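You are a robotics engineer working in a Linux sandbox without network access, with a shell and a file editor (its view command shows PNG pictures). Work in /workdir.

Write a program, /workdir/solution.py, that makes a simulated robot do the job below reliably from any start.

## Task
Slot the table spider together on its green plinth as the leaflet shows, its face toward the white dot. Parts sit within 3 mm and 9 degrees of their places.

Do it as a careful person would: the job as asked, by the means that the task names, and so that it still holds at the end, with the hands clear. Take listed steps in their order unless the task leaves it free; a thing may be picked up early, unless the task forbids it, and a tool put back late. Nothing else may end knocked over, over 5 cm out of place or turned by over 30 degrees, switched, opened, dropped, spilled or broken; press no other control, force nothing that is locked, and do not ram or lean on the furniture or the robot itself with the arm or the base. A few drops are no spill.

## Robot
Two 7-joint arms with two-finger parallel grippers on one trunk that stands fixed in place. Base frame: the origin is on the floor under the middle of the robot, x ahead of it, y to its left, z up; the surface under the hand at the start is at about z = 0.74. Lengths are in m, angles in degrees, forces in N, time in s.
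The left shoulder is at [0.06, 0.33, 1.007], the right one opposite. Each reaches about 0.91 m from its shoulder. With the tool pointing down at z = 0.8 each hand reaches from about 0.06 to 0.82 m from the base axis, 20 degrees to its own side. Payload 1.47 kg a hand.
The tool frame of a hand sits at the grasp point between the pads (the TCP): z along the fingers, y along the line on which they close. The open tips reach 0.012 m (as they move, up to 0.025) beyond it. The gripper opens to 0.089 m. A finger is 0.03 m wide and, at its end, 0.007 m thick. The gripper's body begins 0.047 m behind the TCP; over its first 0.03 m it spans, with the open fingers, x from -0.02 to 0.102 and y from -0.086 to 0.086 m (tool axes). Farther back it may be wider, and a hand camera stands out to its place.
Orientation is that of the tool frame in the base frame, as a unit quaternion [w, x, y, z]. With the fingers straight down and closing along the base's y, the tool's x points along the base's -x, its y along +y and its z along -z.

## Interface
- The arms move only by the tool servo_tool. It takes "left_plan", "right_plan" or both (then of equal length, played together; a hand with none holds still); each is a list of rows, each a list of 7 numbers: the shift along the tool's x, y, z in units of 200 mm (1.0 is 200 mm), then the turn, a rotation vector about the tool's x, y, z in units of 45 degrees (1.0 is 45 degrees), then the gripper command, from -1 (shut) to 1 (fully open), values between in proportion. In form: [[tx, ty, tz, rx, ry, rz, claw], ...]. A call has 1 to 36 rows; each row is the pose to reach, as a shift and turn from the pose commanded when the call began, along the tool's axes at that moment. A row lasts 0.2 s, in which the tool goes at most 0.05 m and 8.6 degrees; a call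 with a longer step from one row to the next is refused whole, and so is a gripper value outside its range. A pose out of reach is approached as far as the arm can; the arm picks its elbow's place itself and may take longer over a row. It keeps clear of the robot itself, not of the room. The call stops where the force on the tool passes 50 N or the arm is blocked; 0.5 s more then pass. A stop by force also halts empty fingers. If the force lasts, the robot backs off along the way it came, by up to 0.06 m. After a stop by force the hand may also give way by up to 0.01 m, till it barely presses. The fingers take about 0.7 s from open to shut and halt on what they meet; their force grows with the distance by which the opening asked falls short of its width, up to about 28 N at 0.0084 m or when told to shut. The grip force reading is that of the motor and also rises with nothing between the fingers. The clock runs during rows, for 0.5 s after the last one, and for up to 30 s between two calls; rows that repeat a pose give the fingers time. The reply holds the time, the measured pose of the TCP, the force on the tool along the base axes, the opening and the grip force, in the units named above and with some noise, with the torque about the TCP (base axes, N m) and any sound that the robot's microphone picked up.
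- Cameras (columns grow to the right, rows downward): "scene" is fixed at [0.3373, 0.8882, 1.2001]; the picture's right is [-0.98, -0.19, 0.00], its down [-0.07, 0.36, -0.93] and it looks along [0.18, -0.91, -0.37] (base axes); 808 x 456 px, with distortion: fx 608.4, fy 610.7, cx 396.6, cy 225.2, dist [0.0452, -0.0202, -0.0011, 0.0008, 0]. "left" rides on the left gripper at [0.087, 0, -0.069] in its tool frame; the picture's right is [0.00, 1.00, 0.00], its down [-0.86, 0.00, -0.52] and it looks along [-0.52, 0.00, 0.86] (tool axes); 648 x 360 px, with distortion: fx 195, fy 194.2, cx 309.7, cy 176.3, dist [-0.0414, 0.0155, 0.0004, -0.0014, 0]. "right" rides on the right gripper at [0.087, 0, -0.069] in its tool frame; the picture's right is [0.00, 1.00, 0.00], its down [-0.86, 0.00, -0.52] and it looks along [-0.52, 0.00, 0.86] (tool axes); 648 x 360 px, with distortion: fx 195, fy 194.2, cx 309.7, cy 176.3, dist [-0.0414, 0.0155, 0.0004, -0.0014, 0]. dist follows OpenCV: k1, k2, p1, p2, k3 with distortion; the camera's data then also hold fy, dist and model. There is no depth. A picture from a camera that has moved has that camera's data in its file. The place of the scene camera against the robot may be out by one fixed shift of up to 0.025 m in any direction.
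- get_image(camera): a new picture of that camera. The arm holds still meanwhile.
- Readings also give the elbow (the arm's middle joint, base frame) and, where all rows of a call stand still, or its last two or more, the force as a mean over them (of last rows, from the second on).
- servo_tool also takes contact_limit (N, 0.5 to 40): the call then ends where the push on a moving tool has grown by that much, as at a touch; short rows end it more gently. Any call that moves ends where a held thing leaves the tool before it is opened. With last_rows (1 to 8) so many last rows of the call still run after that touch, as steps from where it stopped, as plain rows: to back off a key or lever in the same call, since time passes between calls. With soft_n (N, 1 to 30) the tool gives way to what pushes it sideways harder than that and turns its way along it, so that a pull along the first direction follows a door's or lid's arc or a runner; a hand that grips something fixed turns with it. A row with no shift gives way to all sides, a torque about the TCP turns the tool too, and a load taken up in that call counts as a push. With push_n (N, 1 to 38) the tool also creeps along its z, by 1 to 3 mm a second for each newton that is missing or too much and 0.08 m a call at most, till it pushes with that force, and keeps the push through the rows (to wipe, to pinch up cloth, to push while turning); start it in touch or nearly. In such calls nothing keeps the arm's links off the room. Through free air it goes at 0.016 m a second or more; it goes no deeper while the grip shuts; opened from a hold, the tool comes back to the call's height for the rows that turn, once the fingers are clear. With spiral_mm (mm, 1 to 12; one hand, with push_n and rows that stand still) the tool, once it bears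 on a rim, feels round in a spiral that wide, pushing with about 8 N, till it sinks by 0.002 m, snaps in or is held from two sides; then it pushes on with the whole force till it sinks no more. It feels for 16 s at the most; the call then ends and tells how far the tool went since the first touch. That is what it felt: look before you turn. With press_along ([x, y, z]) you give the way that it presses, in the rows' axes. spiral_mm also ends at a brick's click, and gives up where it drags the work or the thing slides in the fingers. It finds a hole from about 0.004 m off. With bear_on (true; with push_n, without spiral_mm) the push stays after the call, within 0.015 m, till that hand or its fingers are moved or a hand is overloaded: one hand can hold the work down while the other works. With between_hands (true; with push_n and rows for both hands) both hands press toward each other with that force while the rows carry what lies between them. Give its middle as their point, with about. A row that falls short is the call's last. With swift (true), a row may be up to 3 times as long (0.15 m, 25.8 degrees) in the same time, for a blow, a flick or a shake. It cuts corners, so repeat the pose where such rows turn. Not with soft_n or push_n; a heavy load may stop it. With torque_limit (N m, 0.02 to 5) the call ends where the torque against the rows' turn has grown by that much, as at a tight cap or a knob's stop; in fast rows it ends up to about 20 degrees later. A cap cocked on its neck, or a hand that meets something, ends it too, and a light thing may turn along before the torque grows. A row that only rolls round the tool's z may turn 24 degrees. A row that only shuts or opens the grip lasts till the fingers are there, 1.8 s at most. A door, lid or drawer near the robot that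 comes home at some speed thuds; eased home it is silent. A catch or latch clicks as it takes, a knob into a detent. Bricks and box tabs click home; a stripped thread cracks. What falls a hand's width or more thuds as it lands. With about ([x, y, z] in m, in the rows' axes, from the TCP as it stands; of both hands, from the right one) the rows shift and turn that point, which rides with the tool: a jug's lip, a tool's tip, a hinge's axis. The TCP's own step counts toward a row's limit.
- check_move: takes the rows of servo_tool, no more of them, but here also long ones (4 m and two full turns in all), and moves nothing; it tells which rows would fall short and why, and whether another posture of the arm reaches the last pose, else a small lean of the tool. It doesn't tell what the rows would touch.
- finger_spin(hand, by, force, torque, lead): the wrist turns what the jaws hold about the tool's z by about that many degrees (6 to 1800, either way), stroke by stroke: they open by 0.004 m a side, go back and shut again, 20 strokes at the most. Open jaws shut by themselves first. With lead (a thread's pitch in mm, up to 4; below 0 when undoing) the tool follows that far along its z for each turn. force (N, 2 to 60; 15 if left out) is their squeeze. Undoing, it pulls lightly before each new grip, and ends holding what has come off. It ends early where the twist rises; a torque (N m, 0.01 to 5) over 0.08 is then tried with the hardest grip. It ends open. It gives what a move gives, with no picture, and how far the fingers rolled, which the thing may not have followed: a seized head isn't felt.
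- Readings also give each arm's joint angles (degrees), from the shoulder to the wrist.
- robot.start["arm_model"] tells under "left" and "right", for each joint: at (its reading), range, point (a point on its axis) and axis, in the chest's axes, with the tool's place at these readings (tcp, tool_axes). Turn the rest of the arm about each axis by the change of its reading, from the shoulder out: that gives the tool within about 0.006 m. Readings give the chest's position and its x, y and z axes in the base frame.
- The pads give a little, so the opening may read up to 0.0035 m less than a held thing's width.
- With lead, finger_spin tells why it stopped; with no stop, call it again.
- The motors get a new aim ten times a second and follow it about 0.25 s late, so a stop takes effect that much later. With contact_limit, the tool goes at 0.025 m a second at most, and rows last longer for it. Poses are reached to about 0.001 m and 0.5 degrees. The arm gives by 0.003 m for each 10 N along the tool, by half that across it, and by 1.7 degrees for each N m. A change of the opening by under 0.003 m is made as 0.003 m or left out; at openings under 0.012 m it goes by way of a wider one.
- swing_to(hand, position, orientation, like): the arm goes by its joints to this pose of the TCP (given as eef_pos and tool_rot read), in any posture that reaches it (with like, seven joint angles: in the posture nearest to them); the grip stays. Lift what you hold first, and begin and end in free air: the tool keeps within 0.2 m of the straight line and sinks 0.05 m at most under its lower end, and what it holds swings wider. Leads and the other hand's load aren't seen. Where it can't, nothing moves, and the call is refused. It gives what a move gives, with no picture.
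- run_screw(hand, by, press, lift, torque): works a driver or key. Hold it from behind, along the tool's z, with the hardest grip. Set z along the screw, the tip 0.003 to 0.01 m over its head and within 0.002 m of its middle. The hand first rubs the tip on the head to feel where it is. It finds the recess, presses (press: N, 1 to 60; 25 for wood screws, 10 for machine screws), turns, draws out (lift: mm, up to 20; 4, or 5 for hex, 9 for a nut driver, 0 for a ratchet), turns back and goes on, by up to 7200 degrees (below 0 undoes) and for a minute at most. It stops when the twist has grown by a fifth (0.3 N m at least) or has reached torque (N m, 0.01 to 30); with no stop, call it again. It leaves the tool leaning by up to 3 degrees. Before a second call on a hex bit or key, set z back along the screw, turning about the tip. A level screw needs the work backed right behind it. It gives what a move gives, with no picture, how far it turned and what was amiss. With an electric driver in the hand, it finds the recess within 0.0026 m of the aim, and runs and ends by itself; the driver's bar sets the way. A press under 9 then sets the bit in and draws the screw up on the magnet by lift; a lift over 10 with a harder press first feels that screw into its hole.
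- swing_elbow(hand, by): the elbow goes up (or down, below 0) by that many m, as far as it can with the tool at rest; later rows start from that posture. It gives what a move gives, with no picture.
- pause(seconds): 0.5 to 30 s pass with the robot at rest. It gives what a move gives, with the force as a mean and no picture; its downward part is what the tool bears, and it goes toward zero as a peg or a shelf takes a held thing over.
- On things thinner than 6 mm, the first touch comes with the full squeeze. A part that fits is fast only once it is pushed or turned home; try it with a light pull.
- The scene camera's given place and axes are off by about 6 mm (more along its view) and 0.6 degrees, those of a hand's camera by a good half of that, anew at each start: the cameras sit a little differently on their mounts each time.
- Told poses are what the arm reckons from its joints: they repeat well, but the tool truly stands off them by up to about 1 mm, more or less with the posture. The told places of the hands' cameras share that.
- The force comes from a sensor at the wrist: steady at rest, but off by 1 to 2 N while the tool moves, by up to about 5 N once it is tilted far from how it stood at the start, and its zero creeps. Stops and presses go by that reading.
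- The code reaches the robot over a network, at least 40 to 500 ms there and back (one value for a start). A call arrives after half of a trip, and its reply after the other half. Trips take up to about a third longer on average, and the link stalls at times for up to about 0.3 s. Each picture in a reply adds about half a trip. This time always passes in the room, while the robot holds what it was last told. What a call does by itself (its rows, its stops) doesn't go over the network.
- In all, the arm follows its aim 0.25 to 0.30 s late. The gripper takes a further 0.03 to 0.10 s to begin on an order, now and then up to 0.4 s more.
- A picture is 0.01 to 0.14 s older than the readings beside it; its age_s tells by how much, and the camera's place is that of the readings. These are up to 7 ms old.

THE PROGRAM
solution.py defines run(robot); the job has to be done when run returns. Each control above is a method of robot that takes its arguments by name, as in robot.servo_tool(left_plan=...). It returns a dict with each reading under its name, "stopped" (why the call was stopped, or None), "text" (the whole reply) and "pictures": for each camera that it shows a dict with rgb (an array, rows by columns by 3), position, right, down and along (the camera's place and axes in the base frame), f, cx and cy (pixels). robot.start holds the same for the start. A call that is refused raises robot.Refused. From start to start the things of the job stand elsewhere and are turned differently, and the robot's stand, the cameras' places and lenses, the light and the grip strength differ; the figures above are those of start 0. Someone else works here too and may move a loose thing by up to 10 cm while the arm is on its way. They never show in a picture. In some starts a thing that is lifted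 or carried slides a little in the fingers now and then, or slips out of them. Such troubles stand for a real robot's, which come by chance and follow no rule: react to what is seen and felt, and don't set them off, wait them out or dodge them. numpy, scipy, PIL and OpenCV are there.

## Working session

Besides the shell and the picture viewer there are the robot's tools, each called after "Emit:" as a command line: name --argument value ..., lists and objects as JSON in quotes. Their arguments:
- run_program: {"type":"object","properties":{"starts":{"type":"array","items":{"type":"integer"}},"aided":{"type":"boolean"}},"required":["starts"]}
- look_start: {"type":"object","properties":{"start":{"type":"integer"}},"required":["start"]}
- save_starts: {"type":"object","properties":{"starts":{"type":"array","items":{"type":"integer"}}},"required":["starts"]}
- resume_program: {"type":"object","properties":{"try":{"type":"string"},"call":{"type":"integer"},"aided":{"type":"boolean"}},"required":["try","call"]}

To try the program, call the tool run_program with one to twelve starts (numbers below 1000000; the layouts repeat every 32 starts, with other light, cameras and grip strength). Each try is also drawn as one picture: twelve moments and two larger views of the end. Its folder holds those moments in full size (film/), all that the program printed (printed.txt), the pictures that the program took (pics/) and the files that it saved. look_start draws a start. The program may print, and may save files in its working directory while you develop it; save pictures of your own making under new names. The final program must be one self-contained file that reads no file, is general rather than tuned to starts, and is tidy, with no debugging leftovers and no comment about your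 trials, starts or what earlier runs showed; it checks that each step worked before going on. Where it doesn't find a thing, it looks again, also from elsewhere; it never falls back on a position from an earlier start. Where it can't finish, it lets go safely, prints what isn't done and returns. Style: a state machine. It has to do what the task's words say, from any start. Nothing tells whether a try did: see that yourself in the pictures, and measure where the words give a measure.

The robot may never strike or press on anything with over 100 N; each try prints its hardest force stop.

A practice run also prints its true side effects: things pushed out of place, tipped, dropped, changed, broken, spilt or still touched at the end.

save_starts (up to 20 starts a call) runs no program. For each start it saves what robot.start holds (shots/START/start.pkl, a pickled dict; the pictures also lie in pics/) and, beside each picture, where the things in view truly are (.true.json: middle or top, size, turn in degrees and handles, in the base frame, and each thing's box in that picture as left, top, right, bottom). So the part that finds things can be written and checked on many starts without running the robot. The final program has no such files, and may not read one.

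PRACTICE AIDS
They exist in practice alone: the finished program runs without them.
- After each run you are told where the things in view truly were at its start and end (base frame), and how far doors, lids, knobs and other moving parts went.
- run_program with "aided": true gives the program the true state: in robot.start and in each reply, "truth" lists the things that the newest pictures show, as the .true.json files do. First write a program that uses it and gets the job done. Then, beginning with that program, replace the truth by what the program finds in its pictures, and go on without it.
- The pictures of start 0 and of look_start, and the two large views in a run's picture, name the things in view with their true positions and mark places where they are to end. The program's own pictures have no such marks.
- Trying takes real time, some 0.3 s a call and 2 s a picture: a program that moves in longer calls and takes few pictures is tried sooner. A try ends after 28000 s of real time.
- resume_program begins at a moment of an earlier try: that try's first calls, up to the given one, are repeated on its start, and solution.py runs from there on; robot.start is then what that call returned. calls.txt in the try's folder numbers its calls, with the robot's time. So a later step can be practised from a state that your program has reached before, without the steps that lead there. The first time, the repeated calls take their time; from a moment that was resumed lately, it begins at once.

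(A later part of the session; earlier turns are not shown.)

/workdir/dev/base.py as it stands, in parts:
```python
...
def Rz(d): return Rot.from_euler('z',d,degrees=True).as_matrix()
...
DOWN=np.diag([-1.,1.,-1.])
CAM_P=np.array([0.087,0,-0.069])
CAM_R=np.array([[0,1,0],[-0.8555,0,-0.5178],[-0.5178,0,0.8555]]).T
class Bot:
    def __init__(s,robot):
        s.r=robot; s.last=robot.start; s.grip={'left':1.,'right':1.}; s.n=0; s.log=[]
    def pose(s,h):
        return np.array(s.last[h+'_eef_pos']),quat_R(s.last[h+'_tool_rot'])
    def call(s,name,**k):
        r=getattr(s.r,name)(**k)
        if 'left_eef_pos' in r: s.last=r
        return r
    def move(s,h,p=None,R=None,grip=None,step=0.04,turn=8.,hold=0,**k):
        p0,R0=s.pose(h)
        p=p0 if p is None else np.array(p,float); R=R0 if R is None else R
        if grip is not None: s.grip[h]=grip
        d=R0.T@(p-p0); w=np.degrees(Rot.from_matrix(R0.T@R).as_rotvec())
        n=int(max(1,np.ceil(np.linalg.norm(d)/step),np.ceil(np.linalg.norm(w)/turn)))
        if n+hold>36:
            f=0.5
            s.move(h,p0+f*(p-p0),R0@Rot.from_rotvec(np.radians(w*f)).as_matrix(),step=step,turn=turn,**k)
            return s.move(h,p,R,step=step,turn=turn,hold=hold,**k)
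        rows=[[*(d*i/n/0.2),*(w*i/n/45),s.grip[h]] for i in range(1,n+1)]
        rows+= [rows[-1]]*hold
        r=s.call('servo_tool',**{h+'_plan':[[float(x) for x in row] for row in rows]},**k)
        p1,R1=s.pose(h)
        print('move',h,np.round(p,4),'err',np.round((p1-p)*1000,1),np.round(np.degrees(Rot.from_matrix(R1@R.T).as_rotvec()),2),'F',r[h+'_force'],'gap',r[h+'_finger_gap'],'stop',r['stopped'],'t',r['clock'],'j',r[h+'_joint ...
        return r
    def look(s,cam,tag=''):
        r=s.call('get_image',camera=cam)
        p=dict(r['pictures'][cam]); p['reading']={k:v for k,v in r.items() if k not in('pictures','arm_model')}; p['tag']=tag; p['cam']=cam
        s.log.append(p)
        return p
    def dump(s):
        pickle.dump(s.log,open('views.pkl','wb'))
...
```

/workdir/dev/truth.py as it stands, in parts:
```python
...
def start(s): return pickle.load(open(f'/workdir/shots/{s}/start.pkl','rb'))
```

View /workdir/dev/a.png

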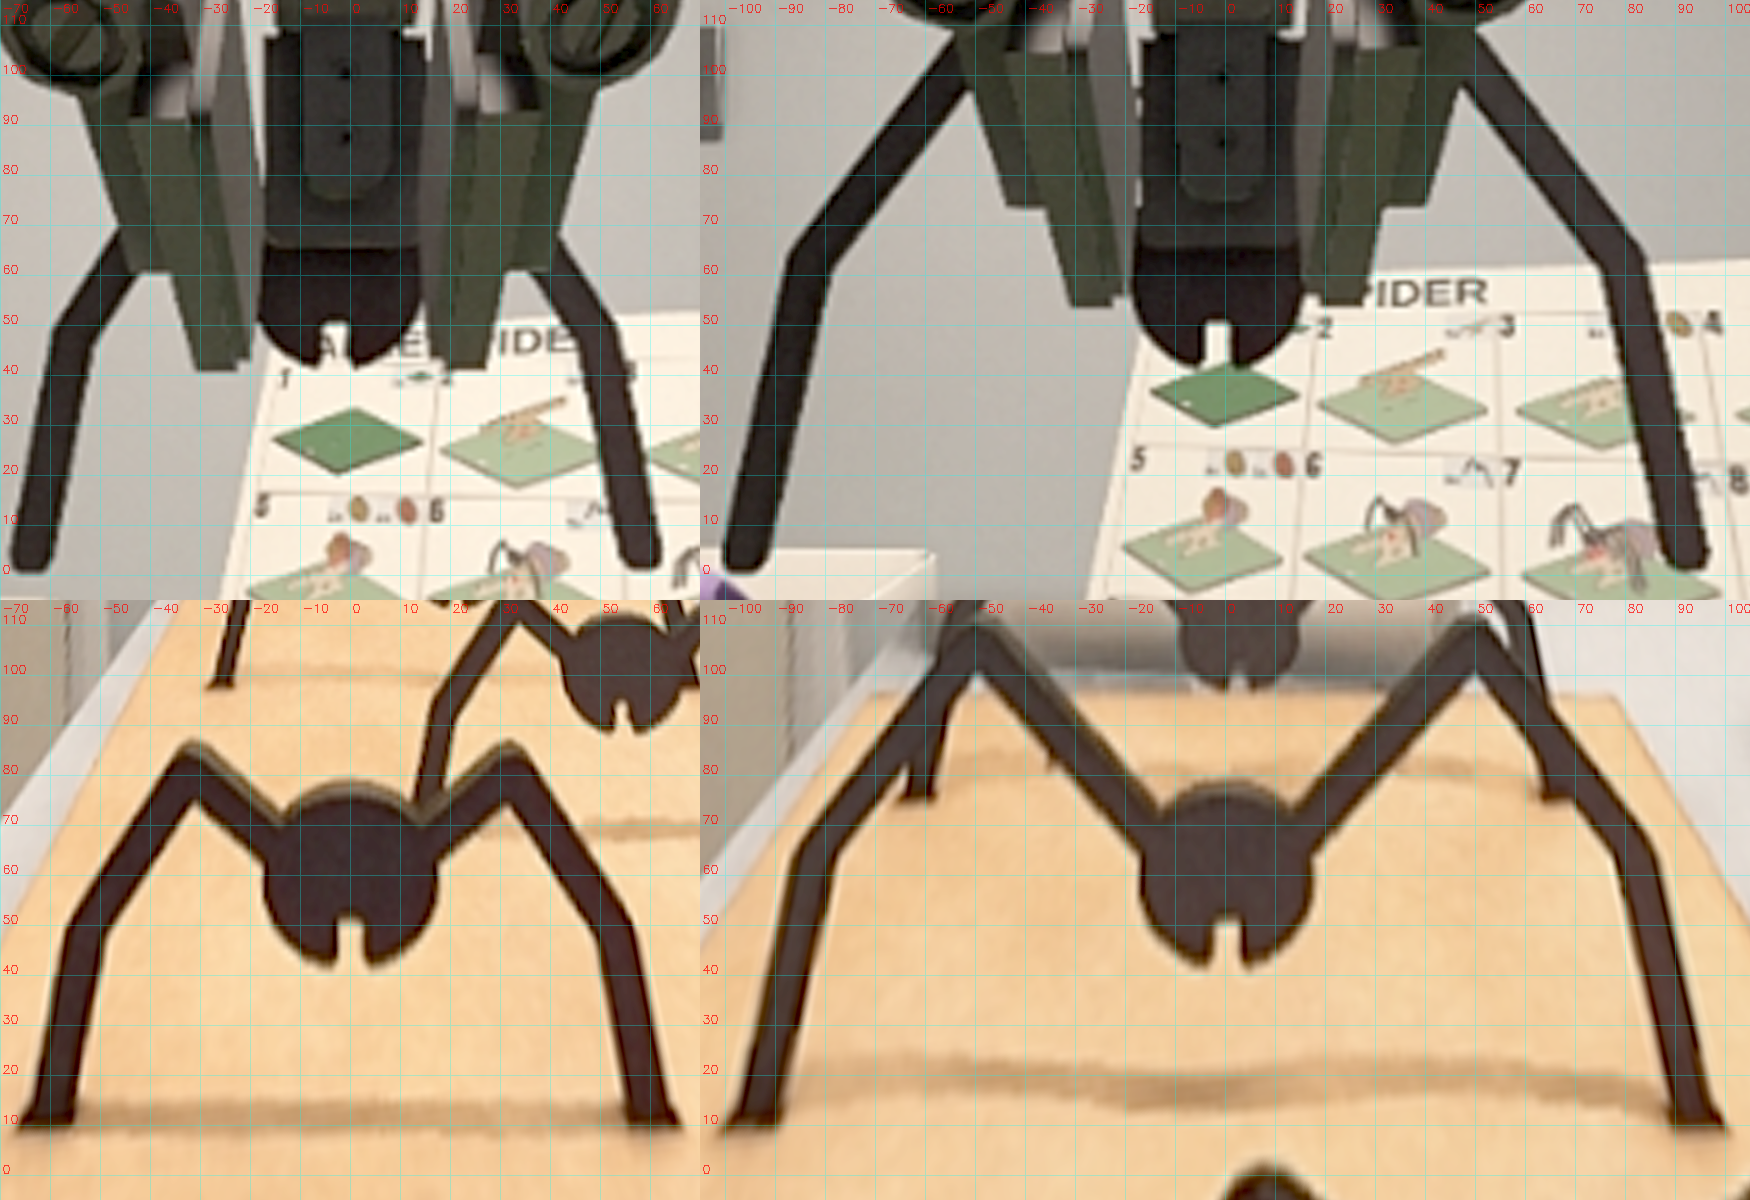

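```bash
cd /workdir; python3 - <<'E'
s=open('dev/base.py').read()
s=s.replace("s.n=0; s.log=[]","s.n=0; s.log=[]; s.cmd={h:s.pose(h) for h in ('left','right')}")
s=s.replace("p0,R0=s.pose(h)\n","p0,R0=s.cmd[h]\n")
s=s.replace("        p1,R1=s.pose(h)\n","        p1,R1=s.pose(h)\n        s.cmd[h]=(p,R)\n        if r['stopped']:\n            u=(p-p0)/max(np.linalg.norm(p-p0),1e-9); s.cmd[h]=(p0+u*(u@(p1-p0)),R)\n")
s=s.replace("'stop',r['stopped'],'t',r['clock'],'j',r[h+'_joint angles']","'T',r[h+'_torque'],'stop',(r['stopped'] or '')[:60],'t',r['clock']")
s=s.replace("p['tag']=tag;","p['tag']=tag; p['last']={k:v for k,v in s.last.items() if k not in('pictures','arm_model','truth')};")
open('dev/base.py','w').write(s)
E
cat > dev/ex4.py <<'E'
np.set_printoptions(suppress=True,linewidth=200)
def run(robot):
    b=Bot(robot)
    T={}
    for t in robot.start['truth']: T.setdefault(t['name'],[]).append(t)
    def rest(h,n=1):
        for i in range(n):
            r=b.call('pause',seconds=0.5); print('   rest',np.round((b.pose(h)[0]-b.cmd[h][0])*1000,1),r[h+'_force'],r[h+'_finger_gap'])
    def tr(names,cam='scene'):
        v=b.look(cam); print('   TRUTH',[(t['name'],t['centre'],t['yaw'],t['tilt']) for t in v['reading']['truth'] if t['name'] in names])
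    b.move('left',[0.42,0.35,1.05],Rz(30)@DOWN); rest('left',2)
    g=np.array([0.638,-0.257,0.822]); R=Rz(-92.2)@DOWN
    b.move('right',g+[0,0,0.1],R,grip=-0.5); rest('right',3)
    v=b.look('right'); Rc=np.array([v['right'],v['down'],v['along']]).T@CAM_R.T; print('cam tcp',(v['position']-Rc@CAM_P-b.pose('right')[0])*1000)
    b.move('right',g); rest('right',2); b.move('right',grip=-1,hold=4); rest('right')
    b.move('right',g+[0,0,0.015],step=0.005); b.move('right',g+[0,0,0.12])
    pl=np.array([0.5778,0.0236,0.822]); R=Rz(-4.5)@DOWN
    b.move('right',pl+[0,0,0.12],R); b.move('right',pl+[0,0,0.012]); rest('right',2); b.look('right','over')
    r=b.move('right',pl+[0,0,-0.003],step=0.002,contact_limit=8); print(r['text']); rest('right'); tr(['spider spine','web plinth'])
    b.look('right','in')
    p=b.cmd['right'][0]
    for i in range(1,5):
        b.move('right',p+[-0.005*i,0,0.001],step=0.002,contact_limit=25); rest('right')
    tr(['spider spine','web plinth'])
    b.move('right',grip=-0.5,hold=3); b.move('right',b.cmd['right'][0]+[0,0,0.1]); tr(['spider spine','web plinth'])
    b.move('right',[0.42,-0.3,1.05],Rz(-30)@DOWN)
    g=np.array([0.563,0.295,0.835]); R=Rz(93)@DOWN
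    b.move('left',g+[0,0,0.12],R,grip=-0.5); b.move('left',g); b.move('left',grip=-1,hold=4); rest('left')
    for i in range(1,5):
        b.move('left',g+[-0.005*i,0,0.0],step=0.002,contact_limit=15); rest('left')
    b.move('left',grip=-0.5,hold=3); b.move('left',b.cmd['left'][0]+[0,0,0.1]); tr(['leg rack','long leg pair'])
    b.dump()
E
cat dev/base.py dev/ex4.py > solution.py
```

```text
(no output)
```

Emit:
run_program --starts '[2]' --aided true

```text
start 2: the program ran to its end; ended at 67 s after 52 calls; force stops 0; side effects: none; picture: runs/008_start2/film.png
truly, at the start (base frame, m): web plinth middle [0.577, 0.023, 0.747], turned -95.0 degrees; spider spine middle [0.638, -0.257, 0.78], turned -92.0 degrees; spider face middle [0.463, -0.256, 0.771], turned -92.0 degrees; short leg pair middle [0.426, 0.327, 0.786], turned -87.0 degrees; long leg pair middle [0.563, 0.295, 0.799], turned -87.0 degrees; long leg pair middle [0.643, 0.3, 0.799], turned -87.0 degrees; short leg pair middle [0.495, 0.251, 0.786], turned -87.0 degrees; small body disc middle [0.461, -0.336, 0.765], turned -92.0 degrees; medium body disc middle [0.466, -0.171, 0.773], turned -92.0 degrees; large body disc middle [0.543, -0.249, 0.78], turned -92.0 degrees; medium body disc middle [0.54, -0.344, 0.773], turned -92.0 degrees; small body disc middle [0.546, -0.164, 0.765], turned -92.0 degrees; disc rack middle [0.563, -0.255, 0.746], turned -92.0 degrees; leg rack middle [0.543, 0.294, 0.746], turned -87.0 degrees
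truly, at the end (base frame, m): web plinth middle [0.577, 0.023, 0.747], turned -95.0 degrees; spider spine middle [0.56, 0.064, 0.754], turned -5.0 degrees; spider face middle [0.462, -0.256, 0.771], turned -92.0 degrees; short leg pair middle [0.41, 0.329, 0.786], turned -87.0 degrees; long leg pair middle [0.546, 0.296, 0.799], turned -87.0 degrees; long leg pair middle [0.627, 0.299, 0.799], turned -87.0 degrees; short leg pair middle [0.479, 0.252, 0.786], turned -87.0 degrees; small body disc middle [0.459, -0.336, 0.765], turned -92.0 degrees; medium body disc middle [0.465, -0.171, 0.773], turned -92.0 degrees; large body disc middle [0.542, -0.249, 0.78], turned -92.0 degrees; medium body disc middle [0.539, -0.344, 0.773], turned -92.0 degrees; small body disc middle [0.545, -0.164, 0.765], turned -92.0 degrees; leg rack middle [0.527, 0.295, 0.746], turned -87.0 degrees; disc rack middle [0.562, -0.254, 0.746], turned -92.0 degrees; purple baby t-shirt middle [0.843, 0.321, 0.776], its own corners (two of the hem, then the upper outer ends) [[0.807, 0.376, 0.746], [0.822, 0.337, 0.746], [0.793, 0.242, 0.749], [0.936, 0.357, 0.745]], the middle of its top edge [0.888, 0.241, 0.753], 25% lying open; garment tub middle [0.855, 0.328, 0.782], turned 180.0 degrees
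0
   rest [-0.1  0.1 -1.2] [-0.3, 0.4, -0.1] 0.0041
move right [0.5578 0.0236 0.8309] err [-0.2 -0.2 -1. ] [ 0.22 -0.12  0.03] F [-0.3, 0.1, -0.3] gap 0.0041 T [-0.02, -0.05, 0.0] stop  t 40.3
   rest [ 0.  -0.3 -1. ] [-0.2, 0.1, -0.2] 0.0041
   TRUTH [('web plinth', [0.577, 0.023, 0.747], -95.0, 0), ('spider spine', [0.557, 0.023, 0.788], -5.0, 0)]
move right [0.5578 0.0236 0.8309] err [ 0.  -0.3 -1. ] [ 0.22 -0.12 -0.09] F [-0.2, 0.2, -0.1] gap 0.0219 T [-0.02, -0.04, 0.0] stop  t 43.2
move right [0.5578 0.0236 0.9309] err [-0.2 -0.4 -0.6] [ 0.22 -0.12 -0.09] F [-0.3, 0.0, -0.1] gap 0.0219 T [0.0, -0.05, 0.0] stop  t 44.6
   TRUTH [('web plinth', [0.577, 0.023, 0.747], -95.0, 0), ('spider spine', [0.56, 0.064, 0.754], -5.0, 90)]
move right [ 0.42 -0.3   1.05] err [-0.3 -0.3 -1.3] [-0.06 -0.22 -0.13] F [0.0, 0.6, -0.1] gap 0.0219 T [-0.09, 0.0, 0.0] stop  t 47.6
move left [0.563 0.295 0.955] err [-0.2 -0.3  0.2] [0.16 0.   0.08] F [-0.3, 0.5, 0.0] gap 0.0219 T [-0.05, -0.05, -0.02] stop  t 49.8
move left [0.563 0.295 0.835] err [-0.8 -0.7 -0.1] [ 0.    0.   -0.08] F [-0.1, 0.1, 0.1] gap 0.0219 T [-0.03, -0.01, 0.0] stop  t 51.2
move left [0.563 0.295 0.835] err [-0.1 -1.  -0.1] [ 0.   -0.16 -0.  ] F [0.0, 0.3, 0.3] gap 0.0041 T [-0.05, -0.01, 0.07] stop  t 53.7
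   rest [-0.1 -1.  -0.1] [0.0, 0.2, 0.2] 0.0041
move left [0.558 0.295 0.835] err [ 0.5 -0.9  0.6] [-0.07 -0.41 -0.  ] F [2.7, 0.6, -0.1] gap 0.0041 T [-0.01, -0.14, 0.1] stop  t 56.0
   rest [ 0.5 -0.9  0.6] [2.5, 0.6, 0.0] 0.0041
move left [0.553 0.295 0.835] err [ 1.1 -0.7  1. ] [ 0.09 -0.4  -0.08] F [2.9, -0.4, 0.0] gap 0.0041 T [0.03, -0.12, 0.0] stop  t 58.4
   rest [ 1.  -0.7  1. ] [2.7, -0.3, 0.0] 0.0041
move left [0.548 0.295 0.835] err [ 1.2 -0.7  0.9] [ 0.09 -0.4  -0.08] F [3.5, 0.8, 0.8] gap 0.0041 T [-0.01, -0.13, -0.02] stop  t 60.7
   rest [ 1.2 -0.7  0.9] [3.4, 0.7, 0.8] 0.0041
move left [0.543 0.295 0.835] err [ 0.8 -0.4  0.9] [-0.07 -0.25 -0.08] F [3.1, 0.2, 0.9] gap 0.0041 T [-0.01, -0.1, -0.02] stop  t 63.1
   rest [ 0.8 -0.4  0.9] [2.9, 0.4, 1.4] 0.0041
move left [0.543 0.295 0.835] err [-0.3 -0.7  0.3] [-0.07 -0.25 -0.08] F [-0.1, 0.2, 0.0] gap 0.0219 T [-0.03, -0.02, 0.01] stop  t 65.8
move left [0.543 0.295 0.935] err [-0.9 -0.2  0.2] [-0.07 -0.41 -0.08] F [0.0, 0.0, -0.3] gap 0.0219 T [-0.01, 0.0, 0.0] stop  t 67.1
   TRUTH [('long leg pair', [0.547, 0.296, 0.799], -87.0, 0), ('long leg pair', [0.627, 0.299, 0.799], -87.0, 0), ('leg rack', [0.527, 0.295, 0.746], -87.0, 0)]
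```

```bash
cd /workdir; cat $(ls -d runs/* | tail -1)/printed.txt | cut -c1-220 | head -60
```

```text
move left [0.42 0.35 1.05] err [-0.4  0.4  0.1] [-0.3  -0.2   0.02] F [0.0, 0.2, 0.1] gap 0.0887 T [-0.04, 0.01, 0.01] stop  t 1.4
   rest [-0.3  0.2  0.1] [0.0, 0.0, 0.0] 0.0887
   rest [-0.3  0.2  0.1] [0.1, 0.1, 0.1] 0.0887
move right [ 0.638 -0.257  0.922] err [0.4 0.2 0.9] [ 0.    0.16 -0.31] F [-0.2, 0.3, 0.2] gap 0.0228 T [-0.05, -0.05, -0.01] stop  t 6.7
   rest [-0.7 -0.1 -0.2] [-0.2, 0.2, 0.0] 0.0228
   rest [-0.7 -0.1 -0.2] [-0.2, 0.2, 0.1] 0.0228
   rest [-0.7 -0.1 -0.2] [-0.4, 0.4, 0.1] 0.0228
cam tcp [0.90760228 0.09245799 0.56777508]
move right [ 0.638 -0.257  0.822] err [-0.2 -0.8 -0.3] [-0.08  0.08 -0.23] F [-0.7, 0.1, 0.2] gap 0.0228 T [-0.02, -0.11, 0.0] stop  t 11.4
   rest [-0.4 -0.6  0. ] [-0.4, 0.2, 0.2] 0.0228
   rest [-0.4 -0.6 -0.1] [-0.2, 0.1, 0.3] 0.0228
move right [ 0.638 -0.257  0.822] err [ 0.1 -0.6  0. ] [-0.08 -0.08  0.09] F [1.8, -0.2, 0.3] gap 0.0041 T [-0.02, -0.19, 0.18] stop  t 15.6
   rest [ 0.1 -0.5  0. ] [1.8, -0.2, 0.4] 0.0041
move right [ 0.638 -0.257  0.837] err [-0.3 -0.8 -0.5] [-0.08  0.08 -0.23] F [-0.5, -0.2, -0.5] gap 0.0041 T [0.02, -0.08, 0.0] stop  t 18.2
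move right [ 0.638 -0.257  0.942] err [-0.4 -0.2  0. ] [-0.08  0.08 -0.23] F [-0.6, -0.1, -0.3] gap 0.0041 T [0.0, -0.08, 0.0] stop  t 19.6
move right [0.5778 0.0236 0.942 ] err [ 0.2 -0.4  0. ] [0.   0.11 0.03] F [-0.9, 0.2, -0.8] gap 0.0041 T [-0.03, -0.15, 0.01] stop  t 23.2
move right [0.5778 0.0236 0.834 ] err [0.9 0.6 0.9] [0.   0.   0.03] F [-0.3, 0.2, -0.4] gap 0.0041 T [-0.03, -0.05, 0.01] stop  t 25.3
   rest [0.7 0.5 0.7] [-0.5, 0.2, -0.3] 0.0041
   rest [0.7 0.5 0.7] [-0.5, -0.1, -0.2] 0.0041
move right [0.5778 0.0236 0.819 ] err [ 0.7  0.3 10.9] [ 0.22 -0.12  0.03] F [-0.5, 0.4, 0.5] gap 0.0041 T [-0.04, -0.06, 0.01] stop stopped in row 8 (right hand): the force on the tool changed t 29.8
clock: 29.8
left_eef_pos: [0.4197, 0.3502, 1.0501]
left_tool_rot: [0.0, -0.258, 0.966, -0.001]
left_force: [-0.1, 0.0, 0.0]
left_torque: [-0.01, -0.01, 0.01]
left_finger_gap: 0.0887
left_finger_force: 0.1
left_joint angles: [62.8, -40.5, -48.0, 124.2, -28.9, 85.9, -125.4]
left_elbow: [0.0199, 0.493, 1.2529]
right_eef_pos: [0.5785, 0.0239, 0.8299]
right_tool_rot: [0.001, 0.039, 0.999, 0.002]
right_force: [-0.5, 0.4, 0.5]
right_torque: [-0.04, -0.06, 0.01]
right_finger_gap: 0.0041
right_finger_force: 26.0
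right_joint angles: [30.3, 38.7, 5.2, 85.4, -3.8, 55.9, -138.9]
right_elbow: [0.2509, -0.213, 1.2028]
right joints allow a turn about the tool's z of: [340.0, -50.0]
chest position: [0.0, 0.0001, 1.0071]
chest axes: [[1.0, 0.0, 0.0], [0.0, 1.0, 0.0], [0.0, 0.0, 1.0]]
stopped in row 8 (right hand): the force on the tool changed by as much as was asked; the commanded pose now lies on the row's line, as far along as the tool got
   rest [0.7 0.3 0. ] [-0.3, 0.4, 0.0] 0.0041
   TRUTH [('web plinth', [0.577, 0.023, 0.747], -95.0, 0), ('spider spine', [0.578, 0.023, 0.788], -5.0, 0)]
move right [0.5728 0.0236 0.8309] err [-0.2 -0.3 -0.9] [ 0.22 -0.12 -0.09] F [-0.2, 0.2, -0.3] gap 0.0041 T [-0.04, -0.03, 0.0] stop  t 33.3
   rest [-0.1 -0.1 -0.9] [-0.1, 0.2, -0.1] 0.0041
move right [0.5678 0.0236 0.8309] err [-0.2 -0.4 -0.8] [ 0.22 -0.12  0.03] F [-0.6, -0.2, -0.6] gap 0.0041 T [0.04, -0.09, 0.0] stop  t 35.6
   rest [ 0.  -0.5 -0.9] [-0.6, -0.1, -0.3] 0.0041
move right [0.5628 0.0236 0.8309] err [-0.1  0.1 -1.2] [ 0.11 -0.12  0.03] F [-0.2, 0.0, 0.2] gap 0.0041 T [-0.04, -0.05, 0.02] stop  t 38.0
   rest [-0.1  0.1 -1.2] [-0.3, 0.4, -0.1] 0.0041
move right [0.5578 0.0236 0.8309] err [-0.2 -0.2 -1. ] [ 0.22 -0.12  0.03] F [-0.3, 0.1, -0.3] gap 0.0041 T [-0.02, -0.05, 0.0] stop  t 40.3
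   rest [ 0.  -0.3 -1. ] [-0.2, 0.1, -0.2] 0.0041
   TRUTH [('web plinth', [0.577, 0.023, 0.747], -95.0, 0), ('spider spine', [0.557, 0.023, 0.788], -5.0, 0)]
move right [0.5578 0.0236 0.8309] err [ 0.  -0.3 -1. ] [ 0.22 -0.12 -0.09] F [-0.2, 0.2, -0.1] gap 0.0219 T [-0.02, -0.04, 0.0] stop  t 43.2
move right [0.5578 0.0236 0.9309] err [-0.2 -0.4 -0.6] [ 0.22 -0.12 -0.09] F [-0.3, 0.0, -0.1] gap 0.0219 T [0.0, -0.05, 0.0] stop  t 44.6
   TRUTH [('web plinth', [0.577, 0.023, 0.747], -95.0, 0), ('spider spine', [0.56, 0.064, 0.754], -5.0, 90)]
move right [ 0.42 -0.3   1.05] err [-0.3 -0.3 -1.3] [-0.06 -0.22 -0.13] F [0.0, 0.6, -0.1] gap 0.0219 T [-0.09, 0.0, 0.0] stop  t 47.6
move left [0.563 0.295 0.955] err [-0.2 -0.3  0.2] [0.16 0.   0.08] F [-0.3, 0.5, 0.0] gap 0.0219 T [-0.05, -0.05, -0.02] stop  t 49.8
move left [0.563 0.295 0.835] err [-0.8 -0.7 -0.1] [ 0.    0.   -0.08] F [-0.1, 0.1, 0.1] gap 0.0219 T [-0.03, -0.01, 0.0] stop  t 51.2
move left [0.563 0.295 0.835] err [-0.1 -1.  -0.1] [ 0.   -0.16 -0.  ] F [0.0, 0.3, 0.3] gap 0.0041 T [-0.05, -0.01, 0.07] stop  t 53.7
   rest [-0.1 -1.  -0.1] [0.0, 0.2, 0.2] 0.0041
```

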